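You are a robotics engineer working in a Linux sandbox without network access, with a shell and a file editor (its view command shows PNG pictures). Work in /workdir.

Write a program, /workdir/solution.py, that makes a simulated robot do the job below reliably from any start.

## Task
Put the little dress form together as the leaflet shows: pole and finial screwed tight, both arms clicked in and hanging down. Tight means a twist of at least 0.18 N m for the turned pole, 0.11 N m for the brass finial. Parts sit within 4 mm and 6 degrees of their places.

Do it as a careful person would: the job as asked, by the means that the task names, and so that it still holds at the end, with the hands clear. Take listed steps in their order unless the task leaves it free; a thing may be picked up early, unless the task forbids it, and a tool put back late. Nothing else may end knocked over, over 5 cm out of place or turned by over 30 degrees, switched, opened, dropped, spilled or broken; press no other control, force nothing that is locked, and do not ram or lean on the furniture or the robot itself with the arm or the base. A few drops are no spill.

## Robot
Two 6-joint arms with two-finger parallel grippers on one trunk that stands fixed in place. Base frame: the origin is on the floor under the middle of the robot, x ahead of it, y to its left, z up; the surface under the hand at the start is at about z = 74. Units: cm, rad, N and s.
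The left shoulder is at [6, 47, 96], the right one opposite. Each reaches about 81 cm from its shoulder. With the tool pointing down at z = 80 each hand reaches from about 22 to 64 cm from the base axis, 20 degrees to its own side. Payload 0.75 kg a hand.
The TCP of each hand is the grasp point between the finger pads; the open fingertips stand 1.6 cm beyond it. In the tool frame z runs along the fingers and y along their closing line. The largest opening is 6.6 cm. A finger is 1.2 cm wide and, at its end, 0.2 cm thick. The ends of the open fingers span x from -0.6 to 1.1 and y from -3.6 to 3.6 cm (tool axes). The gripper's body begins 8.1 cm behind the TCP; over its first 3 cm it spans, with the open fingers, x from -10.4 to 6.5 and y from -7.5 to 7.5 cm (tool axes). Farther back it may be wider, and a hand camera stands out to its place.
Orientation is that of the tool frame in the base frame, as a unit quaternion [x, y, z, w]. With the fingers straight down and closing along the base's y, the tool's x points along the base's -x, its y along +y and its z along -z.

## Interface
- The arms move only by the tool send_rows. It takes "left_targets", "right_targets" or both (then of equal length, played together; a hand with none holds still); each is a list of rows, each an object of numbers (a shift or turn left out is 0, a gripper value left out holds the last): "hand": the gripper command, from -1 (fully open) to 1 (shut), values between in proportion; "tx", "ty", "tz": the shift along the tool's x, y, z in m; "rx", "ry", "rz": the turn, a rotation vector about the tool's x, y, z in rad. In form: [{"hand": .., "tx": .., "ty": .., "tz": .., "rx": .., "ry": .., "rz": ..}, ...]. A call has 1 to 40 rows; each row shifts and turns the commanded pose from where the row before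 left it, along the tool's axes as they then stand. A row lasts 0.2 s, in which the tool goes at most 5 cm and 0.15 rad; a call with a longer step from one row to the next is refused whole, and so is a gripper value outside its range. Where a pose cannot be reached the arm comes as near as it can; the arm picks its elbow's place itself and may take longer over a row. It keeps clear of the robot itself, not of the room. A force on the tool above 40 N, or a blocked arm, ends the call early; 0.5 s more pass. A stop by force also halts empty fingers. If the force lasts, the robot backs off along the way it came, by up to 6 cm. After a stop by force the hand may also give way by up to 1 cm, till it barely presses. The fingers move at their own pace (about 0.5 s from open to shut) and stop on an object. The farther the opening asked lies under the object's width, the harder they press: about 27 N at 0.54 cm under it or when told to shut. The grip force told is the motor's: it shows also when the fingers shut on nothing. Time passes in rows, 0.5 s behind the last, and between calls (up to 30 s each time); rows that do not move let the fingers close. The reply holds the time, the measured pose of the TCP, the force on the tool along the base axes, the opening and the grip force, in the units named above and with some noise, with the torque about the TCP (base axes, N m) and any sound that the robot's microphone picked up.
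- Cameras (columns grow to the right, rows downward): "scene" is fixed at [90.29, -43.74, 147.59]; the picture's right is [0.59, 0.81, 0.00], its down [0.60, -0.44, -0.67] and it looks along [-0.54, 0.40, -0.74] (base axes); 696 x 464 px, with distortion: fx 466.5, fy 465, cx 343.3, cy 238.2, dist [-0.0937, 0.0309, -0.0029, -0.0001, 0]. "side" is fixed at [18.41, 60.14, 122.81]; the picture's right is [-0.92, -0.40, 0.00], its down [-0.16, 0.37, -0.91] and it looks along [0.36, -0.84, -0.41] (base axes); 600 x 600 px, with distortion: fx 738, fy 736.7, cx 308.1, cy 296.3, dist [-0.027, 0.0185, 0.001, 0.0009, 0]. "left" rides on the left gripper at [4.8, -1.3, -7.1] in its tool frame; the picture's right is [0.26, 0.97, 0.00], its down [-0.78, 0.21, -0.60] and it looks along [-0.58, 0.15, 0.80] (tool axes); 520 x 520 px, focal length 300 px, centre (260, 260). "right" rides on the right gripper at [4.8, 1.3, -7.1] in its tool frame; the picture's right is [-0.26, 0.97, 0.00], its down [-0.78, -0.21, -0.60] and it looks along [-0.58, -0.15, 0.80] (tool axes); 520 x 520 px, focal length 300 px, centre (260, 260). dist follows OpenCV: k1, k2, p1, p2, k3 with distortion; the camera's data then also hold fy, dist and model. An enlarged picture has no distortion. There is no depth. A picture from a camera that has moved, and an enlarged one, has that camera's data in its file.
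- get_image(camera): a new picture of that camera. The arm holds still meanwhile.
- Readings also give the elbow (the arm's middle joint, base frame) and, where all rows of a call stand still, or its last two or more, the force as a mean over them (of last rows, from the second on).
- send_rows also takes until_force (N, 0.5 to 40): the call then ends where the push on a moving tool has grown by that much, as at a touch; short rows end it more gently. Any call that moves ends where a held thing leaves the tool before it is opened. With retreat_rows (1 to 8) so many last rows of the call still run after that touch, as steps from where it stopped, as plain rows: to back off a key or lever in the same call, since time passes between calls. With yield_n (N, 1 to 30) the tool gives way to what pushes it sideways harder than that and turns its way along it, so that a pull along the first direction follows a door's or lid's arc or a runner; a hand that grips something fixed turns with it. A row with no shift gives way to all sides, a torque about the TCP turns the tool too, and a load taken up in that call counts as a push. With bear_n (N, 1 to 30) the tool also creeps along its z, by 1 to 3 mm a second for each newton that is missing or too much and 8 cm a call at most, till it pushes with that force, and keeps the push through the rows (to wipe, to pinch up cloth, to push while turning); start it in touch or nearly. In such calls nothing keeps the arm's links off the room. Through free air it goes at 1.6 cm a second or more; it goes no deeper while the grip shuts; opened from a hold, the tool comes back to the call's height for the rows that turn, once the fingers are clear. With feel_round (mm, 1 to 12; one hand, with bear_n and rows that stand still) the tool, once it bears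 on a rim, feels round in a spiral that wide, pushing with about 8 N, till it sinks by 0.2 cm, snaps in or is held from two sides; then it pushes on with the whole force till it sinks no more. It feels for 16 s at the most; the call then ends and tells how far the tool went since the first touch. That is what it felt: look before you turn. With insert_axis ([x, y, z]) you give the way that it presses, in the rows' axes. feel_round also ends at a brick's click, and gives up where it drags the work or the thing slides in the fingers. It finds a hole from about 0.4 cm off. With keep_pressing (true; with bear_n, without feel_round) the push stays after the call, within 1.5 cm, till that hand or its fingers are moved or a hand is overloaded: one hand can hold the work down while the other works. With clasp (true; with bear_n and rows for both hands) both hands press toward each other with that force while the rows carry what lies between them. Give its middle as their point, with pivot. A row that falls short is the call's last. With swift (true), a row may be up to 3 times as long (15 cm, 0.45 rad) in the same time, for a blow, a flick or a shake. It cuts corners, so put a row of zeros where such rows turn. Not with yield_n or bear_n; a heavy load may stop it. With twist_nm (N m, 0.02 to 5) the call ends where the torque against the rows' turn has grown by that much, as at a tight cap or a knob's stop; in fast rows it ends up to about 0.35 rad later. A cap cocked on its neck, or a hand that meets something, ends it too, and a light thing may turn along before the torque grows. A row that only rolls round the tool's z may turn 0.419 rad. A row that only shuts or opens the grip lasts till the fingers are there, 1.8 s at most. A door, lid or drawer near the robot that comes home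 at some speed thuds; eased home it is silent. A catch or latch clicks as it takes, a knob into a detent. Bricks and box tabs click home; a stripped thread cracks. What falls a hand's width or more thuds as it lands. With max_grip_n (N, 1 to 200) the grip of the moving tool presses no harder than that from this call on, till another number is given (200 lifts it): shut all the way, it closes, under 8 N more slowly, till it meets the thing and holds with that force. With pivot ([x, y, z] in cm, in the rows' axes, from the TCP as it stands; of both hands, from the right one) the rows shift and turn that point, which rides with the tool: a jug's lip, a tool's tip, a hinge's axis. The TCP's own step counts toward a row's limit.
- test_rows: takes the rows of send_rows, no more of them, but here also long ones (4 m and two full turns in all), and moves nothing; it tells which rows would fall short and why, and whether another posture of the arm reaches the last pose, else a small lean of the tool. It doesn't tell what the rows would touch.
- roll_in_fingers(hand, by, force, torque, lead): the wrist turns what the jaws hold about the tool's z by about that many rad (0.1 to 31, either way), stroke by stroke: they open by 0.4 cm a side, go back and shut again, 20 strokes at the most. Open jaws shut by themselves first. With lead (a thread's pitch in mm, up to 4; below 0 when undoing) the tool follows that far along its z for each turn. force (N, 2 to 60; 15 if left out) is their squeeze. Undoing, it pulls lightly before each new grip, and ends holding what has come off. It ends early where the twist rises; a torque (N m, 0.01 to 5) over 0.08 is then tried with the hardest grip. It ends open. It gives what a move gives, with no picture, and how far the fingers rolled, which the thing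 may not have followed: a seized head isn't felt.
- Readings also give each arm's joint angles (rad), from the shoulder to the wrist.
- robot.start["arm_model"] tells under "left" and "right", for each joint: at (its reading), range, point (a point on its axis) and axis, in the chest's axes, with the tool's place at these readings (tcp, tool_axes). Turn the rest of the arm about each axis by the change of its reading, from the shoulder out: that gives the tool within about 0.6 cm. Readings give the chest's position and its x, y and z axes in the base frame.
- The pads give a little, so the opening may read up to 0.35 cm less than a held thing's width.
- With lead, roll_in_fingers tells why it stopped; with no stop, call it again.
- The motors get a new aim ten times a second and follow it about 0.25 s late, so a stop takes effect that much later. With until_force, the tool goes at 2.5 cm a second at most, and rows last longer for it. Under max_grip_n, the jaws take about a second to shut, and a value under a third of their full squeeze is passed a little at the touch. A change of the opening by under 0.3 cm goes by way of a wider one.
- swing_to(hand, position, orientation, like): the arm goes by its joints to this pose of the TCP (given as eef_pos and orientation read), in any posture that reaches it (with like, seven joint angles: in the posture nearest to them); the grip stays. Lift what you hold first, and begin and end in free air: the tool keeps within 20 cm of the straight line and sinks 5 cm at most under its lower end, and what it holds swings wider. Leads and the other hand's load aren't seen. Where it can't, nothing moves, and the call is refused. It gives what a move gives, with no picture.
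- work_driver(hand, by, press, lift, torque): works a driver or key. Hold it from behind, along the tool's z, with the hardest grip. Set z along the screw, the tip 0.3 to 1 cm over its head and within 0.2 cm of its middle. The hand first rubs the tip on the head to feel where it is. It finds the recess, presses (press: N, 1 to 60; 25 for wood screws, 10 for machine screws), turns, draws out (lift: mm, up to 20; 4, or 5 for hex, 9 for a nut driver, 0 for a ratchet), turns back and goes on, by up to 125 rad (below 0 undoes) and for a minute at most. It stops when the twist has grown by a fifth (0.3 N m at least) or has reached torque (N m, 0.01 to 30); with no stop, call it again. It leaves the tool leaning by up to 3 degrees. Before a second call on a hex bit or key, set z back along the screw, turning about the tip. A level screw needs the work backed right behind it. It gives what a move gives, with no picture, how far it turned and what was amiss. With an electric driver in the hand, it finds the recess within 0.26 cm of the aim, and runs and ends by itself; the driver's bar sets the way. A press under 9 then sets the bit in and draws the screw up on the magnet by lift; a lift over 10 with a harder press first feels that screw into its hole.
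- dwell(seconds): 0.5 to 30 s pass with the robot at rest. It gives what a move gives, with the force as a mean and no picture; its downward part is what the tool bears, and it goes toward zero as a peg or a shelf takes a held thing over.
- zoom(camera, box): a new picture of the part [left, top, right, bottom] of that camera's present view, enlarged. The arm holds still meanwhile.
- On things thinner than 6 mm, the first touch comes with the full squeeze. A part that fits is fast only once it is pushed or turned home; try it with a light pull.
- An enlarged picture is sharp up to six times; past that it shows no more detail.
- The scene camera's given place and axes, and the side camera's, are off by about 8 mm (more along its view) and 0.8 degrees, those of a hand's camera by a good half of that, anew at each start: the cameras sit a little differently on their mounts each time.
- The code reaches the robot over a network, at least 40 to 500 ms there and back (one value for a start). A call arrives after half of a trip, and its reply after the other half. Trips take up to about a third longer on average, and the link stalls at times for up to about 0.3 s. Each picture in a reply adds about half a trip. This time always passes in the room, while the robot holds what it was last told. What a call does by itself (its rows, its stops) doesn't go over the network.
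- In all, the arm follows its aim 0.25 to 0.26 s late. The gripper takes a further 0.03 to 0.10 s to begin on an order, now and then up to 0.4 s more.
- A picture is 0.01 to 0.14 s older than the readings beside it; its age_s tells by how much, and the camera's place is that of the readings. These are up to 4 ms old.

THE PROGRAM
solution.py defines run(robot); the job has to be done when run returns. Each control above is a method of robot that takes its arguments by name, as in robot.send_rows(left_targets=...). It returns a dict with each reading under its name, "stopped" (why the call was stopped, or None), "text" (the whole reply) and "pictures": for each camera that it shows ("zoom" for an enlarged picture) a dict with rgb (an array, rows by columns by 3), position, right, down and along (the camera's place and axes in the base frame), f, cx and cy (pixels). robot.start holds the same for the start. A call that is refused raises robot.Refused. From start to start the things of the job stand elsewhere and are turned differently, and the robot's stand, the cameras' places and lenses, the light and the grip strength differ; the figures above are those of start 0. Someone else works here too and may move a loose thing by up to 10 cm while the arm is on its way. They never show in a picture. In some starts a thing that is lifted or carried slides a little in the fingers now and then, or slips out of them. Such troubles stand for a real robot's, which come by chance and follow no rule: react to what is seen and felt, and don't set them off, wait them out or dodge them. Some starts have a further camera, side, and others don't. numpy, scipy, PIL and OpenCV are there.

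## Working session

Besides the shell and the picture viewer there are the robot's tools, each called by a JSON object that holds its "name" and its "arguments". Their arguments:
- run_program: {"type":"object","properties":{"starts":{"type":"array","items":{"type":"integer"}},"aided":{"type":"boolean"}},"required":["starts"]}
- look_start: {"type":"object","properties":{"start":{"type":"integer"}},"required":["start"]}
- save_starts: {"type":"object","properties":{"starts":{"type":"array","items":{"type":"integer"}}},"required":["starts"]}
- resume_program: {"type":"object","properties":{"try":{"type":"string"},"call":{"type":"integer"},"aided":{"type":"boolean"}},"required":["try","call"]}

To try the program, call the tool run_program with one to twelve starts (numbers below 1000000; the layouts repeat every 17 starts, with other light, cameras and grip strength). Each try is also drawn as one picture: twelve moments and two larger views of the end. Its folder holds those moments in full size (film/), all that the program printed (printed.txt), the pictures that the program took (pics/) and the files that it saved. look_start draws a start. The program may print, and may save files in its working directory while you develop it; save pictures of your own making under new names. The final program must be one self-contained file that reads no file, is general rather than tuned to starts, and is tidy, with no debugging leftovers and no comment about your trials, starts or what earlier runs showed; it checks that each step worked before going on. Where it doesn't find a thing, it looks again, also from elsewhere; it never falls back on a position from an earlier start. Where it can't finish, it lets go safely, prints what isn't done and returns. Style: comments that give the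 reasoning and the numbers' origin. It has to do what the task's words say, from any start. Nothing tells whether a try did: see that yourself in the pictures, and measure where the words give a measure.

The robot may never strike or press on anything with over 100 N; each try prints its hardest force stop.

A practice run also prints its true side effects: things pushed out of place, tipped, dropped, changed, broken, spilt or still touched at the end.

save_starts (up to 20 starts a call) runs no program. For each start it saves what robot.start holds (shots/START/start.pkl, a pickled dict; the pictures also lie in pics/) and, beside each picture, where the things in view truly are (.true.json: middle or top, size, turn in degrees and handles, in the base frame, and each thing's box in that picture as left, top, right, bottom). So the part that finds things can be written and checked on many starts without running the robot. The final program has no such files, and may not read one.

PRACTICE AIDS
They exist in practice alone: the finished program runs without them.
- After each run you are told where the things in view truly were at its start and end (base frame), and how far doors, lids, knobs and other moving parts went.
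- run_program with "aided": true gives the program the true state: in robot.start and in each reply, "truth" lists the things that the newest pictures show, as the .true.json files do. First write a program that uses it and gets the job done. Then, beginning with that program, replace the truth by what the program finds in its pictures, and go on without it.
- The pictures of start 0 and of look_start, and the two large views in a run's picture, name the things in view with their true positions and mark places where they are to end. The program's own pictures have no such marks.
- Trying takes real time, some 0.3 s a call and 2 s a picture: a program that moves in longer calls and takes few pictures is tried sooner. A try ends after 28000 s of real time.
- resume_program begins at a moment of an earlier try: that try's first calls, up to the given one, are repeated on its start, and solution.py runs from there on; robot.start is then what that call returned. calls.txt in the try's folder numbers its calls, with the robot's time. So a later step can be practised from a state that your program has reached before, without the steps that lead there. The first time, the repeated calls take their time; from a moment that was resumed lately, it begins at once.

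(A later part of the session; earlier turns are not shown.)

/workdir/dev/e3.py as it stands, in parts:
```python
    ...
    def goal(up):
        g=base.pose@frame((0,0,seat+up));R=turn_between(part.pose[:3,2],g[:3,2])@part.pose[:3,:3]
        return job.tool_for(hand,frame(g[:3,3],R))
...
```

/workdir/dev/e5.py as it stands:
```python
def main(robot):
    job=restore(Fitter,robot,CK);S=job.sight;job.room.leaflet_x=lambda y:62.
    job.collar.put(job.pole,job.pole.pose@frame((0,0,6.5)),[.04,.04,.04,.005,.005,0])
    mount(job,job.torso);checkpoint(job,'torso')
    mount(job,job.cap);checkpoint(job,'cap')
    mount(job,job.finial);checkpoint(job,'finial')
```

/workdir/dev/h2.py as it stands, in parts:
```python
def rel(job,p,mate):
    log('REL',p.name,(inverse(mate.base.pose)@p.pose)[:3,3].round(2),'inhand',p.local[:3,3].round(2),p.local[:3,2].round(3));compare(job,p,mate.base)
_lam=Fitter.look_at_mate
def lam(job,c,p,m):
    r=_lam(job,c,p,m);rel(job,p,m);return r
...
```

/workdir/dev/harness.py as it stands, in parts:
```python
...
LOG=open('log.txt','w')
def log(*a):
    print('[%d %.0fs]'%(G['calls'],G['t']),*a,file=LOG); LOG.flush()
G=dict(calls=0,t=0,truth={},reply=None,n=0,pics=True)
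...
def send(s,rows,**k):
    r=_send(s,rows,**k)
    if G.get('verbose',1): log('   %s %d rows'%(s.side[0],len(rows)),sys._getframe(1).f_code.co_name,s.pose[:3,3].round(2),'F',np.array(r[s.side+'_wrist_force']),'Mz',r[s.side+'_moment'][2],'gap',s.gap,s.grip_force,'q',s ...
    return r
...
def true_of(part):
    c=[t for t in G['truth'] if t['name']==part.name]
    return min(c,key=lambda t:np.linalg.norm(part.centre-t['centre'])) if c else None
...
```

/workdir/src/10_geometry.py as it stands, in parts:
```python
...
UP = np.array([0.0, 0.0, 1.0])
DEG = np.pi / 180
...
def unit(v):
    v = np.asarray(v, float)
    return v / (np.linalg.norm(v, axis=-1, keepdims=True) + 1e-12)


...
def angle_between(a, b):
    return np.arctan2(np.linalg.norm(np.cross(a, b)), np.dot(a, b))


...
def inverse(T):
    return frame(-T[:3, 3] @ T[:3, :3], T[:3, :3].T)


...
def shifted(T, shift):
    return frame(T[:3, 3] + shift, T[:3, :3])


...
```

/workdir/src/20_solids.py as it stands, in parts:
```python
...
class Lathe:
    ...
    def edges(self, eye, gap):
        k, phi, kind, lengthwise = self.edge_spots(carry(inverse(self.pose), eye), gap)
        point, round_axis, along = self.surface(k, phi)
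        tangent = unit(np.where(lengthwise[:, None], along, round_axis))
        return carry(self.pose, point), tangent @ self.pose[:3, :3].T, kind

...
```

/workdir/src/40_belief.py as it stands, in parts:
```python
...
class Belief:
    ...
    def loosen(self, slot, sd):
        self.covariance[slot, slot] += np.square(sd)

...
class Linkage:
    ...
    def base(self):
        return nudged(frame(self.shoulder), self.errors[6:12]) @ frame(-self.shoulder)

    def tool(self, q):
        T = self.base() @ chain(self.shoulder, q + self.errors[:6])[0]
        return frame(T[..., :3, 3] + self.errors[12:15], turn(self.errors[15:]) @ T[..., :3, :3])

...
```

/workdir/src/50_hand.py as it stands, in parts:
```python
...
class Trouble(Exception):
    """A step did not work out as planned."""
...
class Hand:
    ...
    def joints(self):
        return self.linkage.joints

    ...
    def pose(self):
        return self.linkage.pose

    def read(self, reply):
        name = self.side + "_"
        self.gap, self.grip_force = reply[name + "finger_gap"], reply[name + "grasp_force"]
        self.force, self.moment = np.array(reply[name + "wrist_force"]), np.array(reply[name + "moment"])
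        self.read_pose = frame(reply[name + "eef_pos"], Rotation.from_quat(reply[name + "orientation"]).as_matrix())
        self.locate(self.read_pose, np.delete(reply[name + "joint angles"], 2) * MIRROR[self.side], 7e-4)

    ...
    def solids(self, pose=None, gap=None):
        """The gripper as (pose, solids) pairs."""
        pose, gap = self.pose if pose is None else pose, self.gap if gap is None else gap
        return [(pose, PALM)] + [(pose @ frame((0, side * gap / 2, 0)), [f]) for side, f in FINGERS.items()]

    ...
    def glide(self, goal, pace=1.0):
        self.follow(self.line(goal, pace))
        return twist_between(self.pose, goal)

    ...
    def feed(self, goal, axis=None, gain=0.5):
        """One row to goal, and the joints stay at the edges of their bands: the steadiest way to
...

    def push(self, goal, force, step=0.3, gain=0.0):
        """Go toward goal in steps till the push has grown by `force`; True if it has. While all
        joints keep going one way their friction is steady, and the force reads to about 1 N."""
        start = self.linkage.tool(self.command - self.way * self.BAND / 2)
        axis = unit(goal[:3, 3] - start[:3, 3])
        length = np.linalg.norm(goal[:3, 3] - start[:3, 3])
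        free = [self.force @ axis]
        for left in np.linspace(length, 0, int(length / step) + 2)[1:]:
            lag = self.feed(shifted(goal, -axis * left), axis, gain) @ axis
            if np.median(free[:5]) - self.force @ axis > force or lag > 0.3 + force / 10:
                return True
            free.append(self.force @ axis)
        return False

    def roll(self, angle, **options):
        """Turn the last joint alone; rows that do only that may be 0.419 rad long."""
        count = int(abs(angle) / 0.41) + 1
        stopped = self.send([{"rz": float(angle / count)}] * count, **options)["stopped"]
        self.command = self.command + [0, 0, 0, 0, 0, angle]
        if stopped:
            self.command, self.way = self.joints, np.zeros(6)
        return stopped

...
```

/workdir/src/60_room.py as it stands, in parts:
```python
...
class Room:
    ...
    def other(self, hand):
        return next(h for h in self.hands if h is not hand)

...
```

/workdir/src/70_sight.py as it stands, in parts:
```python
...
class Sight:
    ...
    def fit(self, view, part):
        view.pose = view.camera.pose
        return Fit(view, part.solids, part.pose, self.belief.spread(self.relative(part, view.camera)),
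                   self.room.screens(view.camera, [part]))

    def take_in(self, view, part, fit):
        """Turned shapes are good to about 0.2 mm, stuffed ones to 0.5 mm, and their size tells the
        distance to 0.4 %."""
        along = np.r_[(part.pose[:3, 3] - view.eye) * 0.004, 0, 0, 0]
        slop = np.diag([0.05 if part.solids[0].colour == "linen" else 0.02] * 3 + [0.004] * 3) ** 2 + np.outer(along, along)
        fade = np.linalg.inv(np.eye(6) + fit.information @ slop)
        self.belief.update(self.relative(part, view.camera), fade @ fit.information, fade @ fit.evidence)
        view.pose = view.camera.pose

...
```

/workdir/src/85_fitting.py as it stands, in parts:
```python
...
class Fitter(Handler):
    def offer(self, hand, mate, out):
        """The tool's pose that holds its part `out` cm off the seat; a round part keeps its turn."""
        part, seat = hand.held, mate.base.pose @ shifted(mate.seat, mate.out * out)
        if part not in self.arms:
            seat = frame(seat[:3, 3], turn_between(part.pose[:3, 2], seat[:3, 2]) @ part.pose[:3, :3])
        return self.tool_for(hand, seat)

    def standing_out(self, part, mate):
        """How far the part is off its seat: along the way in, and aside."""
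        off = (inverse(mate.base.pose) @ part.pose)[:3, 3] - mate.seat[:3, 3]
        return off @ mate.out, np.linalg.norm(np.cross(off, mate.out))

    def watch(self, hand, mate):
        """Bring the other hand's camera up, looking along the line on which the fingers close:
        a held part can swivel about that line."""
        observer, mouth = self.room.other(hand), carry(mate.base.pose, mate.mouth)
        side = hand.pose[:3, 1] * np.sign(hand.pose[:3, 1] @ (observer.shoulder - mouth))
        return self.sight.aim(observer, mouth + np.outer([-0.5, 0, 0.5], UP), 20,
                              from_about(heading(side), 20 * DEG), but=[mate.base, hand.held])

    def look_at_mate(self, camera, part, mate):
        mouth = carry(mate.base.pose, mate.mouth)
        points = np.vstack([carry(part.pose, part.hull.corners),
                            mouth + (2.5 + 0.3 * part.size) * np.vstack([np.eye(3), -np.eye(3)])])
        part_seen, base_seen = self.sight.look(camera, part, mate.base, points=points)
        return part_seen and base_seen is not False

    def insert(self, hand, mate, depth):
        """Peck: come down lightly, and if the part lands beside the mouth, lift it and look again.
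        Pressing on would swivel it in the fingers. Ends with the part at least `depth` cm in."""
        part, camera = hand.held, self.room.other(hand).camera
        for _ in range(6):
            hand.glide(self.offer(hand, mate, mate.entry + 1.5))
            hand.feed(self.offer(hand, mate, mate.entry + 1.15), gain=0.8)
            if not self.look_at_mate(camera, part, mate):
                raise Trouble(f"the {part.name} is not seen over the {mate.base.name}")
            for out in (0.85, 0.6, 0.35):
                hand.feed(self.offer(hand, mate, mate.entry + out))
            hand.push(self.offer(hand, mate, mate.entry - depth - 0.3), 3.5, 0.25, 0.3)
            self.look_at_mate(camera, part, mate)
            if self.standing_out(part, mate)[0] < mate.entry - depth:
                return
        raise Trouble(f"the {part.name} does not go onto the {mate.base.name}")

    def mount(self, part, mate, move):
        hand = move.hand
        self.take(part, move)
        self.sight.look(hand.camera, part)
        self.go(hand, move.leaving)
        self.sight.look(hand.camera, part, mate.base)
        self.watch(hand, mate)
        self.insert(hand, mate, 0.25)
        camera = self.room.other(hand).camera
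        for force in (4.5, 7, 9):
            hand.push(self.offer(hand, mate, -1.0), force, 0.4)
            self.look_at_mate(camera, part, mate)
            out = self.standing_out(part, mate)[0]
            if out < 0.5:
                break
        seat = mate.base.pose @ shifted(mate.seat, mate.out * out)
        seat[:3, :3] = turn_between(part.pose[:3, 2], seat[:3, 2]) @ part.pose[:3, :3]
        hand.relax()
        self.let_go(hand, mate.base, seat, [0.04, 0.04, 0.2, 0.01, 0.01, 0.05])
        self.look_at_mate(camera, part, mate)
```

{"name": "resume_program", "arguments": {"try": "019_start0", "call": 253, "aided": true}}

```text
start 0: the program ran to its end; ended at 568 s after 80 calls; force stops 0; side effects: df torso is still touched; df torso does not stay where it was left; picture: runs/023_start0/film.png
truly, at the start (base frame, cm): iron foot middle [42.3, -12.1, 76.0], turned -92.0 degrees; pin dish middle [54.9, 4.4, 74.7], turned 68.0 degrees; brass collar middle [56.3, -4.2, 74.7], turned 36.0 degrees; linen torso middle [33.9, -28.5, 84.9], turned 128.0 degrees; neck cap middle [31.9, -2.2, 74.5], turned -25.0 degrees; padded arm middle [51.2, -27.0, 74.9], turned -5.0 degrees; padded arm middle [49.1, -21.1, 74.9], turned -180.0 degrees; turned pole middle [47.8, -0.9, 80.3], turned -90.0 degrees; brass finial middle [30.3, -9.9, 75.8], turned -157.0 degrees; full bobbin middle [50.5, 14.7, 74.6], turned -90.0 degrees; full bobbin middle [50.5, 20.0, 74.6], turned -90.0 degrees; cotton reel middle [56.5, 14.7, 76.2], turned -90.0 degrees; satin ribbon reel middle [52.0, -59.2, 77.1], turned 155.0 degrees; cotton reel middle [56.5, 20.0, 76.2], turned -90.0 degrees; full bobbin middle [50.5, 25.3, 74.6], turned -90.0 degrees
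truly, at the end (base frame, cm): iron foot middle [38.5, 13.0, 76.0], turned 160.0 degrees; pin dish middle [38.5, 13.0, 76.9], turned 58.0 degrees; brass collar middle [38.5, 13.0, 83.7], turned 59.0 degrees; linen torso middle [38.5, 13.1, 99.8], turned 119.0 degrees; neck cap middle [31.9, -2.2, 74.5], turned -25.0 degrees; padded arm middle [51.2, -27.0, 74.9], turned -5.0 degrees; padded arm middle [49.1, -21.1, 74.9], turned -180.0 degrees; turned pole middle [38.5, 13.0, 82.9], turned 84.0 degrees; brass finial middle [30.3, -9.9, 75.8], turned -157.0 degrees; full bobbin middle [50.5, 14.7, 74.6], turned -90.0 degrees; full bobbin middle [50.5, 20.0, 74.6], turned -90.0 degrees; full bobbin middle [50.5, 25.3, 74.6], turned -90.0 degrees; cotton reel middle [56.5, 14.7, 76.2], turned -90.0 degrees; full bobbin middle [50.5, 30.6, 74.6], turned -90.0 degrees; cotton reel middle [56.5, 20.0, 76.2], turned -90.0 degrees; cotton reel middle [56.5, 25.3, 76.2], turned -90.0 degrees
```

```bash
cd /workdir && tail -n +15 runs/023_start0/log.txt | cut -c1-190
```

```text
[269 503s] v269_right f466 torso 0.92/19/0.5 d[ 0.12  0.13 -0.03]
[270 510s]    l 28 rows follow [28.62 15.12 95.92] F [0.9 0.  0.3] Mz 0.03 gap 6.6 0.0 q [-1.26 -0.04  2.17  0.93  0.81 -1.73]
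[271 511s]    r 5 rows follow [ 38.56  12.19 109.5 ] F [ 0.2  0.6 -1.7] Mz -0.02 gap 2.56 26.4 q 
[272 512s]    r 2 rows feed [ 38.47  12.23 109.73] F [ 4.8  6.6 -1.7] Mz -0.07 gap 2.56 26.7 q 
[273 512s] v273_left f300 torso 0.84/6/0.8 d[0.16 0.03 0.02], foot 1.01/4/0.2 d[-0.13 -0.15 -0.08], dish 0.87/4/0.7 d[-0.16 -0.14 -0.02], pole 0.73/3/0.6, collar 0.78/1/0.9, arm 0.43/0/0.5
[273 512s] REL linen torso [ 0.15 -0.04 13.7 ] inhand [-19.03   0.01   4.43] [ 0.983  0.001 -0.182]
[273 512s]    linen torso est [ 38.46  13.13 101.22] est-true [-0.14  0.03  0.12] tilt est 0.4 true 0 yaw 119.0
[273 512s]    turned pole est [38.45 13.09 82.87] est-true [-0.05  0.09 -0.03] tilt est 0.2 true 0 yaw 84.0
[274 514s]    r 2 rows feed [ 38.44  12.17 109.49] F [ 5.5  7.2 -1.9] Mz 0.0 gap 2.56 26.7 q 
[275 515s]    r 2 rows feed [ 38.5   12.12 109.2 ] F [ 0.8  1.6 -1.8] Mz -0.01 gap 2.56 27.3 q 
[276 516s]    r 2 rows feed [ 38.49  12.12 109.18] F [2.7 3.3 0. ] Mz -0.08 gap 2.56 27.1 q 
[277 517s]    r 2 rows feed [ 38.34  12.06 108.84] F [ 1.3  2.7 -1.2] Mz -0.08 gap 2.56 27.1 q 
[278 518s]    r 2 rows feed [ 38.53  12.02 108.64] F [3.9 3.5 0.2] Mz 0.02 gap 2.56 27.1 q 
[279 519s]    r 2 rows feed [ 38.5   12.05 108.69] F [ 2.7  2.6 -0.5] Mz 0.05 gap 2.56 27.2 q 
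[280 520s]    r 2 rows feed [ 38.49  12.05 108.65] F [ 2.4  1.4 -0.6] Mz 0.03 gap 2.56 26.7 q 
[281 520s] v281_left f355 torso 0.85/2/0.9 d[0.09 0.   0.01], pole 0.82/2/0.3, collar 0.83/1/0.9
[281 520s] REL linen torso [-0.02 -0.11 12.61] inhand [-19.01   0.01   4.43] [ 0.983  0.    -0.182]
[281 520s]    linen torso est [ 38.5   12.95 100.13] est-true [-0.1   0.05  0.13] tilt est 0.4 true 0 yaw 119.0
[281 520s]    turned pole est [38.45 13.09 82.86] est-true [-0.05  0.09 -0.04] tilt est 0.2 true 0 yaw 84.0
[282 522s]    r 6 rows follow [ 38.57  12.09 109.85] F [-3.1 -3.3 -4.8] Mz -0.07 gap 2.56 26.4 q 
[283 523s]    r 2 rows feed [ 38.54  12.15 110.02] F [ 7.1  6.6 -1.4] Mz 0.03 gap 2.56 26.6 q 
[284 523s] v284_left f355 torso 0.85/3/0.8, pole 0.71/1/0.4, collar 0.82/0/0.9, arm 0.68/1/0.4
[284 523s] REL linen torso [ 0.07 -0.05 13.99] inhand [-19.01   0.01   4.43] [ 0.983  0.    -0.183]
[284 523s]    linen torso est [ 38.49  13.05 101.49] est-true [-0.11  0.05  0.19] tilt est 0.4 true 0 yaw 119.0
[284 523s]    turned pole est [38.45 13.09 82.86] est-true [-0.05  0.09 -0.04] tilt est 0.2 true 0 yaw 84.0
[285 524s]    r 2 rows feed [ 38.51  12.07 109.6 ] F [ 6.   7.5 -1.4] Mz 0.04 gap 2.56 27.2 q 
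[286 525s]    r 2 rows feed [ 38.44  12.15 109.52] F [ 2.9  2.6 -0.7] Mz 0.05 gap 2.56 27.0 q 
[287 526s]    r 2 rows feed [ 38.39  12.12 109.22] F [2.5 2.5 0.3] Mz 0.07 gap 2.56 27.2 q 
[288 527s]    r 2 rows feed [ 38.35  12.12 109.11] F [ 0.   0.7 -2. ] Mz -0.08 gap 2.56 26.7 q 
[289 528s]    r 2 rows feed [ 38.33  12.12 109.1 ] F [0.5 1.  0.3] Mz -0.08 gap 2.56 27.0 q 
[290 529s]    r 2 rows feed [ 38.35  12.07 108.92] F [1.5 0.9 0.4] Mz 0.02 gap 2.56 26.5 q 
[291 530s]    r 2 rows feed [ 38.37  12.12 108.8 ] F [0.1 0.9 0.7] Mz 0.04 gap 2.56 27.4 q 
[292 530s] v292_left f355 torso 0.84/1/0.9, pole 0.73/1/0.3, collar 0.82/1/0.9
[292 530s] REL linen torso [ 0.11 -0.04 12.77] inhand [-19.     0.02   4.43] [ 0.983 -0.    -0.183]
[292 530s]    linen torso est [ 38.38  13.05 100.27] est-true [-0.12  0.05  0.17] tilt est 0.5 true 0 yaw 118.0
[292 530s]    turned pole est [38.46 13.09 82.85] est-true [-0.04  0.09 -0.05] tilt est 0.2 true 0 yaw 84.0
[293 532s]    r 6 rows follow [ 38.49  12.1  109.73] F [ 0.   0.3 -3.9] Mz -0.02 gap 2.56 27.0 q 
[294 533s]    r 2 rows feed [ 38.47  12.15 110.01] F [ 2.3  2.2 -2.3] Mz 0.03 gap 2.56 27.6 q 
[295 533s] v295_left f355 torso 0.86/5/0.8 d[0.1  0.03 0.01], pole 0.67/1/0.4, arm 0.71/0/0.4, collar 0.82/0/0.9
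[295 533s] REL linen torso [ 0.08 -0.1  14.  ] inhand [-19.     0.02   4.43] [ 0.983 -0.    -0.183]
[295 533s]    linen torso est [ 38.48  13.06 101.5 ] est-true [-0.12  0.06  0.2 ] tilt est 0.4 true 0 yaw 119.0
[295 533s]    turned pole est [38.46 13.1  82.85] est-true [-0.04  0.1  -0.05] tilt est 0.2 true 0 yaw 84.0
[296 534s]    r 2 rows feed [ 38.63  12.12 109.98] F [ 3.1  2.2 -0.8] Mz 0.06 gap 2.56 27.1 q 
[297 535s]    r 2 rows feed [ 38.53  12.1  109.72] F [-0.7 -0.7 -0.4] Mz -0.1 gap 2.56 26.9 q 
[298 536s]    r 2 rows feed [ 38.51  12.1  109.6 ] F [1.4 0.2 0.8] Mz -0.02 gap 2.56 27.3 q 
[299 537s]    r 2 rows feed [ 38.41  12.13 109.22] F [ 0.8  1.  -0.5] Mz -0.05 gap 2.56 27.0 q 
[300 538s]    r 2 rows feed [ 38.31  12.13 109.07] F [ 1.   1.3 -0.3] Mz -0.01 gap 2.56 27.0 q 
[301 539s]    r 2 rows feed [ 38.33  12.18 108.88] F [ 0.1  0.3 -0.4] Mz -0.07 gap 2.56 26.8 q 
[302 540s]    r 2 rows feed [ 38.33  12.22 108.7 ] F [0.6 1.2 0.5] Mz -0.05 gap 2.56 27.1 q 
[303 540s] v303_left f356 torso 0.86/3/0.9 d[ 0.1   0.03 -0.02], pole 0.70/0/0.3, collar 0.81/0/0.9
[303 540s] REL linen torso [ 0.19  0.02 12.68] inhand [-18.99   0.02   4.43] [ 0.983 -0.    -0.183]
[303 540s]    linen torso est [ 38.33  13.13 100.17] est-true [-0.17  0.03  0.27] tilt est 0.4 true 0 yaw 119.0
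[303 540s]    turned pole est [38.46 13.1  82.85] est-true [-0.04  0.1  -0.05] tilt est 0.2 true 0 yaw 84.0
[304 542s]    r 6 rows follow [ 38.44  12.24 109.61] F [-2.  -2.3 -4.1] Mz -0.1 gap 2.56 27.0 q 
[305 544s]    r 2 rows feed [ 38.43  12.29 109.87] F [ 5.6  6.7 -2.4] Mz 0.05 gap 2.56 27.0 q 
[306 544s] v306_left f355 torso 0.85/7/0.8 d[0.12 0.06 0.03], pole 0.71/1/0.4, arm 0.62/0/0.4, collar 0.81/0/0.9
[306 544s] REL linen torso [ 0.27  0.03 13.88] inhand [-18.99   0.02   4.44] [ 0.983 -0.001 -0.184]
[306 544s]    linen torso est [ 38.38  13.21 101.37] est-true [-0.12  0.01  0.17] tilt est 0.5 true 0 yaw 119.0
[306 544s]    turned pole est [38.46 13.1  82.85] est-true [-0.04  0.1  -0.05] tilt est 0.2 true 0 yaw 84.0
[307 545s]    r 2 rows feed [ 38.57  12.15 109.64] F [ 5.7  7.6 -1.1] Mz 0.01 gap 2.56 27.6 q 
[308 546s]    r 2 rows feed [ 38.5   12.13 109.49] F [ 5.5  7.9 -1.2] Mz -0.08 gap 2.56 26.9 q 
[309 547s]    r 2 rows feed [ 38.48  12.06 109.04] F [ 0.8  2.3 -0.8] Mz -0.08 gap 2.56 27.1 q 
[310 548s]    r 2 rows feed [ 38.45  12.06 109.06] F [ 2.1  2.2 -0.4] Mz -0.06 gap 2.56 26.9 q 
[311 549s]    r 2 rows feed [ 38.45  12.02 108.97] F [1.  2.9 0.5] Mz 0.0 gap 2.56 26.9 q 
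[312 550s]    r 2 rows feed [ 38.47  12.03 108.97] F [ 0.9  1.7 -0.1] Mz -0.02 gap 2.56 27.4 q 
[313 550s] v313_left f356 torso 0.83/3/0.9, pole 0.76/0/0.3, collar 0.80/0/0.9
[313 550s] REL linen torso [-0.01 -0.07 12.96] inhand [-18.98   0.02   4.44] [ 0.983 -0.001 -0.184]
[313 550s]    linen torso est [ 38.45  12.95 100.46] est-true [-0.15  0.05  0.26] tilt est 0.5 true 0 yaw 119.0
[313 550s]    turned pole est [38.46 13.1  82.84] est-true [-0.04  0.1  -0.06] tilt est 0.2 true 0 yaw 84.0
[314 552s]    r 6 rows follow [ 38.44  12.16 109.66] F [-2.  -2.2 -4. ] Mz -0.06 gap 2.56 26.7 q 
[315 553s]    r 2 rows feed [ 38.58  12.13 109.99] F [ 5.4  5.1 -1.5] Mz 0.04 gap 2.56 27.5 q 
[316 553s] v316_left f355 torso 0.87/4/0.8, pole 0.74/1/0.4, arm 0.61/0/0.4, collar 0.81/0/0.9
[316 553s] REL linen torso [ 0.09 -0.11 14.  ] inhand [-18.98   0.02   4.44] [ 0.983 -0.001 -0.184]
[316 553s]    linen torso est [ 38.52  13.05 101.49] est-true [-0.18  0.05  0.19] tilt est 0.5 true 0 yaw 119.0
[316 553s]    turned pole est [38.46 13.1  82.84] est-true [-0.04  0.1  -0.06] tilt est 0.2 true 0 yaw 84.0
[317 554s]    r 2 rows feed [ 38.66  12.04 109.88] F [ 4.4  5.3 -1.9] Mz 0.0 gap 2.56 27.1 q 
[318 555s]    r 2 rows feed [ 38.45  12.13 109.51] F [-0.1 -0.5 -2.4] Mz -0.04 gap 2.56 27.1 q 
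[319 556s]    r 2 rows feed [ 38.44  12.14 109.52] F [ 1.1  0.5 -0.1] Mz 0.03 gap 2.56 26.6 q 
[320 557s]    r 2 rows feed [ 38.4   12.13 109.37] F [ 1.1  1.1 -1.4] Mz 0.03 gap 2.56 27.3 q 
[321 558s]    r 2 rows feed [ 38.4   12.15 109.24] F [0.7 0.8 0.3] Mz 0.06 gap 2.56 27.4 q 
[322 558s] v322_left f356 torso 0.85/1/0.8, pole 0.71/0/0.3, collar 0.81/0/0.9
[322 558s] REL linen torso [ 0.12 -0.03 13.23] inhand [-18.98   0.02   4.44] [ 0.983 -0.001 -0.184]
[322 558s]    linen torso est [ 38.39  13.06 100.73] est-true [-0.11  0.06  0.23] tilt est 0.5 true 0 yaw 119.0
[322 558s]    turned pole est [38.46 13.1  82.84] est-true [-0.04  0.1  -0.06] tilt est 0.2 true 0 yaw 84.0
[323 560s]    r 5 rows follow [ 38.57  12.12 110.  ] F [ 0.6  0.8 -2.3] Mz 0.01 gap 2.56 26.5 q 
[324 561s]    r 2 rows feed [ 38.51  12.18 109.79] F [ 4.1  4.1 -0.4] Mz 0.04 gap 2.56 27.1 q 
[325 561s] v325_left f355 torso 0.84/5/0.8 d[0.1  0.04 0.03], pole 0.73/0/0.4, arm 0.79/0/0.4, collar 0.82/0/0.9
[325 561s] REL linen torso [ 0.   -0.05 13.8 ] inhand [-18.97   0.02   4.45] [ 0.983 -0.001 -0.184]
[325 561s]    linen torso est [ 38.48  13.03 101.29] est-true [-0.12  0.03  0.19] tilt est 0.1 true 0 yaw 119.0
[325 561s]    turned pole est [38.46 13.1  82.84] est-true [-0.04  0.1  -0.06] tilt est 0.2 true 0 yaw 84.0
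[326 562s]    r 2 rows feed [ 38.52  12.19 109.82] F [ 3.9  4.1 -0.4] Mz 0.05 gap 2.56 27.0 q 
[327 563s]    r 2 rows feed [ 38.48  12.11 109.4 ] F [ 3.9  2.7 -0.1] Mz 0.04 gap 2.56 26.7 q 
[328 564s]    r 2 rows feed [ 38.39  12.16 109.05] F [ 1.8  0.6 -0.7] Mz 0.04 gap 2.56 27.6 q 
[329 565s]    r 2 rows feed [ 38.36  12.17 109.03] F [1.9 0.9 0. ] Mz 0.06 gap 2.56 27.1 q 
[330 566s]    r 2 rows feed [ 38.39  12.15 108.84] F [ 1.6  1.2 -0.2] Mz 0.06 gap 2.56 26.7 q 
[331 567s]    r 2 rows feed [ 38.31  12.19 108.68] F [-0.3 -1.  -0.6] Mz -0.04 gap 2.56 26.5 q 
[332 568s]    r 2 rows feed [ 38.33  12.23 108.62] F [ 0.6 -0.6  0.7] Mz -0.03 gap 2.56 26.8 q 
[333 568s] v333_left f355 torso 0.86/2/0.9, pole 0.74/0/0.3, collar 0.81/0/0.9
[333 568s] REL linen torso [ 0.23  0.03 12.61] inhand [-18.97   0.02   4.44] [ 0.983 -0.001 -0.184]
[333 568s]    linen torso est [ 38.31  13.14 100.1 ] est-true [-0.19  0.04  0.3 ] tilt est 0.6 true 0 yaw 119.0
[333 568s]    turned pole est [38.46 13.1  82.84] est-true [-0.04  0.1  -0.06] tilt est 0.2 true 0 yaw 84.0
[333 568s] Traceback (most recent call last):
  File "solution.py", line 1588, in run
    try: main(robot)
         ~~~~^^^^^^^
  File "solution.py", line 1619, in main
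    mount(job,job.torso);checkpoint(job,'torso')
    ~~~~~^^^^^^^^^^^^^^^
  File "solution.py", line 1609, in mount
    job.mount(p,mate,m)
    ~~~~~~~~~^^^^^^^^^^
  File "solution.py", line 1479, in mount
    self.insert(hand, mate, 0.25)
    ~~~~~~~~~~~^^^^^^^^^^^^^^^^^^
  File "solution.py", line 1470, in insert
    raise Trouble(f"the {part.name} does not go onto the {mate.base.name}")
<run_path>.Trouble: the linen torso does not go onto the turned pole
```

```bash
cd /workdir && python3 - <<'EOF'
s=open('src/50_hand.py').read()
a=s.index('    def push(self'); b=s.index('    def roll(self')
s=s[:a]+'''    def push(self, goal, force, step=0.3, gain=0.0):
        """Go on to goal in steps; True if the push grows by `force` first. While all joints keep
        going one way their friction is steady, and the force reads to about 1 N."""
        axis = unit(goal[:3, 3] - self.pose[:3, 3])
        ahead = (goal[:3, 3] - self.linkage.tool(self.command - self.way * self.BAND / 2)[:3, 3]) @ axis
        left, free = (goal[:3, 3] - self.pose[:3, 3]) @ axis, self.force @ axis
        while left > step / 2:
            ahead -= step
            before, left = left, self.feed(shifted(goal, -axis * ahead), axis, gain) @ axis
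            if free - self.force @ axis > force or left - ahead > 1 + force / 5:
                return True
            if before - left > step / 2:
                free = (free + self.force @ axis) / 2
        return False

'''+s[b:]
open('src/50_hand.py','w').write(s)
s=open('src/85_fitting.py').read()
a=s.index('    def insert(self'); b=s.index('    def mount(self')
s=s[:a]+'''    def insert(self, hand, mate):
        """Peck: come down lightly, and if the part lands beside the mouth, lift it and look again.
        Pressing on would swivel it in the fingers."""
        part, camera = hand.held, self.room.other(hand).camera
        for _ in range(6):
            hand.glide(self.offer(hand, mate, mate.entry + 1.6))
            hand.feed(self.offer(hand, mate, mate.entry + 1.2), gain=0.8)
            if not self.look_at_mate(camera, part, mate):
                raise Trouble(f"the {part.name} is not seen over the {mate.base.name}")
            for out in (0.9, 0.65, 0.4):
                hand.feed(self.offer(hand, mate, mate.entry + out))
            if not hand.push(self.offer(hand, mate, mate.entry - 0.8), 3.5, 0.25, 0.3):
                return
            self.look_at_mate(camera, part, mate)
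            if self.standing_out(part, mate)[0] < mate.entry - 0.35:
                return
        raise Trouble(f"the {part.name} does not go onto the {mate.base.name}")

'''+s[b:]
s=s.replace("self.insert(hand, mate, 0.25)","self.insert(hand, mate)")
s=s.replace('''        self.watch(hand, mate)
''','''        self.watch(hand, mate)
        if mate.base is self.torso:
            self.belief.loosen(self.torso.slot, [0.1] * 3 + [0.003] * 3)
''')
open('src/85_fitting.py','w').write(s)
s=open('src/70_sight.py').read()
s=s.replace('''"""Turned shapes are good to about 0.2 mm, stuffed ones to 0.5 mm, and their size tells the
        distance to 0.4 %."""''','''"""The shapes are good to about 0.2 mm, stuffed ones to a further 0.4 % of the piece in
        view, and their size tells the distance to 0.4 %."""
        stuffing = 0.004 * np.ptp(fit.edges.points, axis=0).max() * (part.solids[0].colour == "linen")''')
s=s.replace('np.diag([0.05 if part.solids[0].colour == "linen" else 0.02] * 3 + [0.004] * 3) ** 2','np.diag([0.02 + stuffing] * 3 + [0.004] * 3) ** 2')
open('src/70_sight.py','w').write(s)
s=open('dev/harness.py').read()
s=s.replace("""    if G.get('verbose',1): log('   %s %d rows'%(s.side[0],len(rows)),sys._getframe(1).f_code.co_name,s.pose[:3,3].round(2),'F',np.array(r[s.side+'_wrist_force']),'Mz',r[s.side+'_moment'][2],'gap',s.gap,s.grip_force,'q',s.joints.round(2) if len(rows)>9 else '')""",
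"""    n=sys._getframe(1).f_code.co_name
    if G.get('verbose',1): log(' '+s.side[0],n+('' if n=='feed' else str(len(rows))),'%.2f %.2f %.2f'%tuple(s.pose[:3,3]),'F %.0f %.0f %.1f'%tuple(s.force),*(['Mz',s.moment[2]] if n=='roll' else []),*(['gap',s.gap,s.grip_force] if n=='grip' else []),*(['q',s.joints.round(2)] if len(rows)>9 else []))""")
s=s.replace("print('[%d %.0fs]'%(G['calls'],G['t']),*a,file=LOG)","print(G['calls'],*a,file=LOG)")
open('dev/harness.py','w').write(s)
s=open('dev/h2.py').read()
a=s.index('def rel(');b=s.index('_lam=')
s=s[:a]+'''def rel(job,p,mate):
    t=[true_of(x) for x in (p,mate.base)]
    log('REL',p.name,(inverse(mate.base.pose)@p.pose)[:3,3].round(2),'tilt %.1f'%(angle_between(p.pose[:3,2],UP)/DEG),'err',*[((x.centre-y['centre']).round(2),y['tilt'],y['yaw']) for x,y in zip((p,mate.base),t) if y])
'''.replace("((x.centre-y['centre']).round(2),y['tilt'],y['yaw'])","'%s t%s y%s'%((x.centre-y['centre']).round(2),y['tilt'],y['yaw'])")+s[b:]
open('dev/h2.py','w').write(s)
EOF
python3 dev/build.py dev/harness.py runs/019_start0/ck_collar.pkl dev/h2.py dev/e5.py
```

```text
(no output)
```

{"name": "resume_program", "arguments": {"try": "019_start0", "call": 253, "aided": true}}

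```text
start 0: the program ran to its end; ended at 603 s after 84 calls; force stops 0; side effects: none; picture: runs/024_start0/film.png
truly, at the start (base frame, cm): iron foot middle [42.3, -12.1, 76.0], turned -92.0 degrees; pin dish middle [54.9, 4.4, 74.7], turned 68.0 degrees; brass collar middle [56.3, -4.2, 74.7], turned 36.0 degrees; linen torso middle [33.9, -28.5, 84.9], turned 128.0 degrees; neck cap middle [31.9, -2.2, 74.5], turned -25.0 degrees; padded arm middle [51.2, -27.0, 74.9], turned -5.0 degrees; padded arm middle [49.1, -21.1, 74.9], turned -180.0 degrees; turned pole middle [47.8, -0.9, 80.3], turned -90.0 degrees; brass finial middle [30.3, -9.9, 75.8], turned -157.0 degrees; full bobbin middle [50.5, 14.7, 74.6], turned -90.0 degrees; full bobbin middle [50.5, 20.0, 74.6], turned -90.0 degrees; cotton reel middle [56.5, 14.7, 76.2], turned -90.0 degrees; satin ribbon reel middle [52.0, -59.2, 77.1], turned 155.0 degrees; cotton reel middle [56.5, 20.0, 76.2], turned -90.0 degrees; full bobbin middle [50.5, 25.3, 74.6], turned -90.0 degrees
truly, at the end (base frame, cm): iron foot middle [38.5, 13.0, 76.0], turned 160.0 degrees; pin dish middle [38.5, 13.0, 76.9], turned 58.0 degrees; brass collar middle [38.5, 13.0, 83.7], turned 59.0 degrees; linen torso middle [38.5, 13.0, 95.3], turned 121.0 degrees; neck cap middle [38.5, 13.1, 104.9], turned 2.0 degrees; padded arm middle [51.2, -27.0, 74.9], turned -5.0 degrees; padded arm middle [49.1, -21.1, 74.9], turned -180.0 degrees; turned pole middle [38.5, 13.0, 82.9], turned 84.0 degrees; brass finial middle [30.3, -9.9, 75.8], turned -157.0 degrees; full bobbin middle [50.5, 14.7, 74.6], turned -90.0 degrees; full bobbin middle [50.5, 20.0, 74.6], turned -90.0 degrees; cotton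 reel middle [56.5, 14.7, 76.2], turned -90.0 degrees; cotton reel middle [56.5, 20.0, 76.2], turned -90.0 degrees; full bobbin middle [50.5, 25.3, 74.6], turned -90.0 degrees; cotton reel middle [56.5, 25.3, 76.2], turned -90.0 degrees; full bobbin middle [50.5, 30.6, 74.6], turned -90.0 degrees
```

```bash
cd /workdir && tail -n +17 runs/024_start0/log.txt | cut -c1-150
```

```text
271  r feed 38.18 12.29 109.48 F 7 8 -1.0
272 v272_left f353 torso 0.83/6/0.8 d[ 0.18 -0.14  0.03], pole 0.69/1/0.4, collar 0.81/5/0.9 d[-0.    0.03 -0.13], arm 0.64/0/0.4
272 REL linen torso [-0.02  0.28 13.56] tilt 0.4 err [-0.24  0.03  0.09] t1 y119.0 [-0.05  0.1  -0.02] t0 y84.0
273  r feed 38.54 12.06 109.69 F 2 3 -0.5
274  r feed 38.42 12.12 109.76 F 1 2 0.4
275  r feed 38.24 12.20 109.52 F 1 1 0.2
276  r feed 38.17 12.21 109.17 F -0 -1 -1.2
277  r feed 38.15 12.20 108.88 F 0 1 0.6
278  r feed 38.49 12.07 108.70 F 1 1 0.7
279  r feed 38.52 12.10 108.47 F 1 1 0.0
280  r feed 38.50 12.08 108.37 F 0 2 1.4
281  r feed 38.52 12.14 108.21 F -2 -1 0.5
282  r feed 38.51 12.21 107.84 F -0 1 0.6
283  r feed 38.45 12.16 107.47 F 0 2 0.5
284  r feed 38.48 12.19 107.27 F -0 1 0.6
285  r feed 38.47 12.25 107.02 F -0 0 0.0
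286 v286_left f356 torso 0.84/1/0.9, pole 0.86/1/0.2, collar 0.80/3/0.9
286 REL linen torso [ 0.07  0.08 11.09] tilt 0.4 err [-0.22  0.07  0.12] t0 y119.0 [-0.04  0.11 -0.03] t0 y84.0
287  r feed 38.35 12.29 106.53 F 1 0 0.7
288  r feed 38.30 12.39 106.07 F 1 1 0.9
289  r feed 38.28 12.36 105.78 F 0 1 0.1
290  r feed 38.28 12.41 105.24 F 0 1 0.9
291  r feed 38.27 12.40 104.92 F 0 2 0.5
292  r feed 38.22 12.37 104.54 F 1 1 0.2
293  r feed 38.26 12.41 104.05 F 0 1 0.4
294  r feed 38.24 12.38 103.89 F 1 1 1.7
295  r feed 38.12 12.44 103.89 F 0 1 1.8
296  r feed 38.13 12.48 103.88 F 0 -0 3.8
297  r feed 38.09 12.47 103.89 F 1 0 5.9
298 v298_left f372 torso 0.79/69/0.9 d[ 0.09 -0.55 -0.04]
298 REL linen torso [0.72 0.01 7.98] tilt 1.5 err [-0.27  0.28  0.1 ] t1 y120.0 [-0.04  0.11 -0.03] t0 y84.0
299  r relax1 38.09 12.46 103.88 F -2 -1 -2.8
300  r grip1 38.10 12.46 103.89 F -0 -0 -2.5 gap 3.78 0.0
301  r follow8 38.27 7.41 105.10 F 4 3 -0.4
302 v302_left f370 torso 0.81/1/1.0
302 REL linen torso [0.   0.   7.95] tilt 0.2 err [-0.13  0.01  0.17] t0 y120.0 [-0.04  0.11 -0.03] t0 y84.0
303 CHECKPOINT torso 303
303 MOUNT neck cap cpu 1.0833236309999998 1.0715515318745807 left pitch 8.0 [-1.078  0.852  1.274 -0.027  0.841  0.098] [-0.816  0.263  1.223  0.018  
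304  r follow40 32.93 -38.93 111.22 F 1 -0 1.2 q [ 0.27 -0.48  1.91  0.03  1.35 -0.03]
305  l follow31 31.43 -1.58 80.85 F 0 0 0.1 q [-1.08  0.74  1.31 -0.02  0.92  0.1 ]
306 v306_left f1486 cap 0.89/4/1.0 d[-0.03  0.14  0.07]
307  l follow5 31.55 -1.22 80.59 F 2 -2 -1.0
308  l grip1 31.49 -1.23 80.60 F -1 0 -1.2 gap 5.29 0.2
309  l follow7 31.84 -1.64 77.89 F 1 -1 0.5
310 v310_left f1258 cap 0.89/2/1.0
311  l follow7 31.99 -2.08 75.95 F -0 -1 0.1
312  l follow5 31.85 -1.97 75.85 F 1 -2 1.0
313  l follow5 31.92 -1.89 75.83 F 0 -1 -0.9
314  l grip1 31.88 -1.91 75.83 F 1 -0 0.5 gap 2.98 26.9
315  l follow8 31.77 -1.80 78.42 F 1 -3 -1.9
316 v316_left f963 cap 0.92/0/0.8
317  l follow35 38.28 13.44 110.29 F 0 -0 -1.5 q [-0.81  0.28  1.06  0.    1.63 -0.11]
318 v318_left f500 torso 0.81/3/0.9 d[ 0.04  0.06 -0.19], cap 0.96/1/0.8
319  r follow33 31.38 5.73 108.96 F -1 -1 -0.5 q [ 1.2   0.28  1.37 -0.48  0.72  0.67]
320  l follow5 38.30 13.16 109.91 F 2 -2 1.7
321  l feed 38.09 13.16 109.38 F 6 -6 2.6
322 v322_right f1290 torso 0.73/1/0.2 d[ 0.09  0.05 -0.04], cap 0.89/6/0.6 d[-0.03 -0.12  0.02]
322 REL neck cap [-0.09  0.19 23.05] tilt 0.1 err [-0.15  0.02  0.03] t1 y1.0 [-0.08  0.09  0.13] t0 y120.0
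323  l feed 38.15 13.23 109.14 F 5 -6 3.0
324  l feed 38.21 13.24 109.05 F 4 -5 3.4
325  l feed 38.30 13.31 108.64 F 4 -5 3.1
326  l feed 38.31 13.29 108.29 F 4 -5 3.5
327  l feed 38.31 13.30 108.04 F 4 -5 3.1
328 v328_right f1357 torso 0.70/5/0.2, cap 0.91/5/0.6 d[-0.09 -0.08  0.04]
328 REL neck cap [-0.06  0.04 21.73] tilt 0.3 err [-0.16 -0.03  0.1 ] t1 y1.0 [-0.02  0.13  0.12] t0 y120.0
329  l feed 38.24 13.35 107.58 F 2 -3 1.1
330 v330_right f1369 torso 0.74/4/0.1, cap 0.92/4/0.6
330 REL neck cap [-0.    0.12 21.25] tilt 0.0 err [-0.12 -0.08  0.02] t1 y1.0 [0.   0.07 0.12] t0 y120.0
331  l feed 38.21 13.35 107.17 F 5 -6 2.0
332 v332_right f1381 torso 0.73/6/0.1, cap 0.88/2/0.6
332 REL neck cap [-0.    0.16 20.85] tilt 0.2 err [-0.14 -0.06  0.12] t1 y0.0 [0.02 0.09 0.01] t0 y121.0
333  l relax1 38.24 13.42 107.16 F -1 -2 -0.3
334  l grip1 38.21 13.39 107.16 F 1 -2 0.1 gap 4.19 0.0
335  l follow8 37.60 14.22 112.17 F -1 1 -1.1
336 v336_right f1279 torso 0.49/7/0.2, cap 0.45/8/1.0 d[ 0.04 -0.1  -0.14]
336 REL neck cap [-0.    0.   20.85] tilt 0.1 err [0.1  0.12 0.92] t0 y2.0 [0.02 0.19 0.11] t0 y121.0
337 CHECKPOINT cap 337
337 Traceback (most recent call last):
  File "solution.py", line 1594, in run
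    try: main(robot)
         ~~~~^^^^^^^
  File "solution.py", line 1628, in main
    mount(job,job.finial);checkpoint(job,'finial')
    ~~~~~^^^^^^^^^^^^^^^^
  File "solution.py", line 1615, in mount
    log('MOUNT',p.name,'cpu',time.process_time()-t0,m.cost,m.hand.side,'pitch',m.grasp.cost/1.5/DEG,m.taking[0],m.leaving[0])
                                                    ^^^^^^
AttributeError: 'NoneType' object has no attribute 'cost'
```

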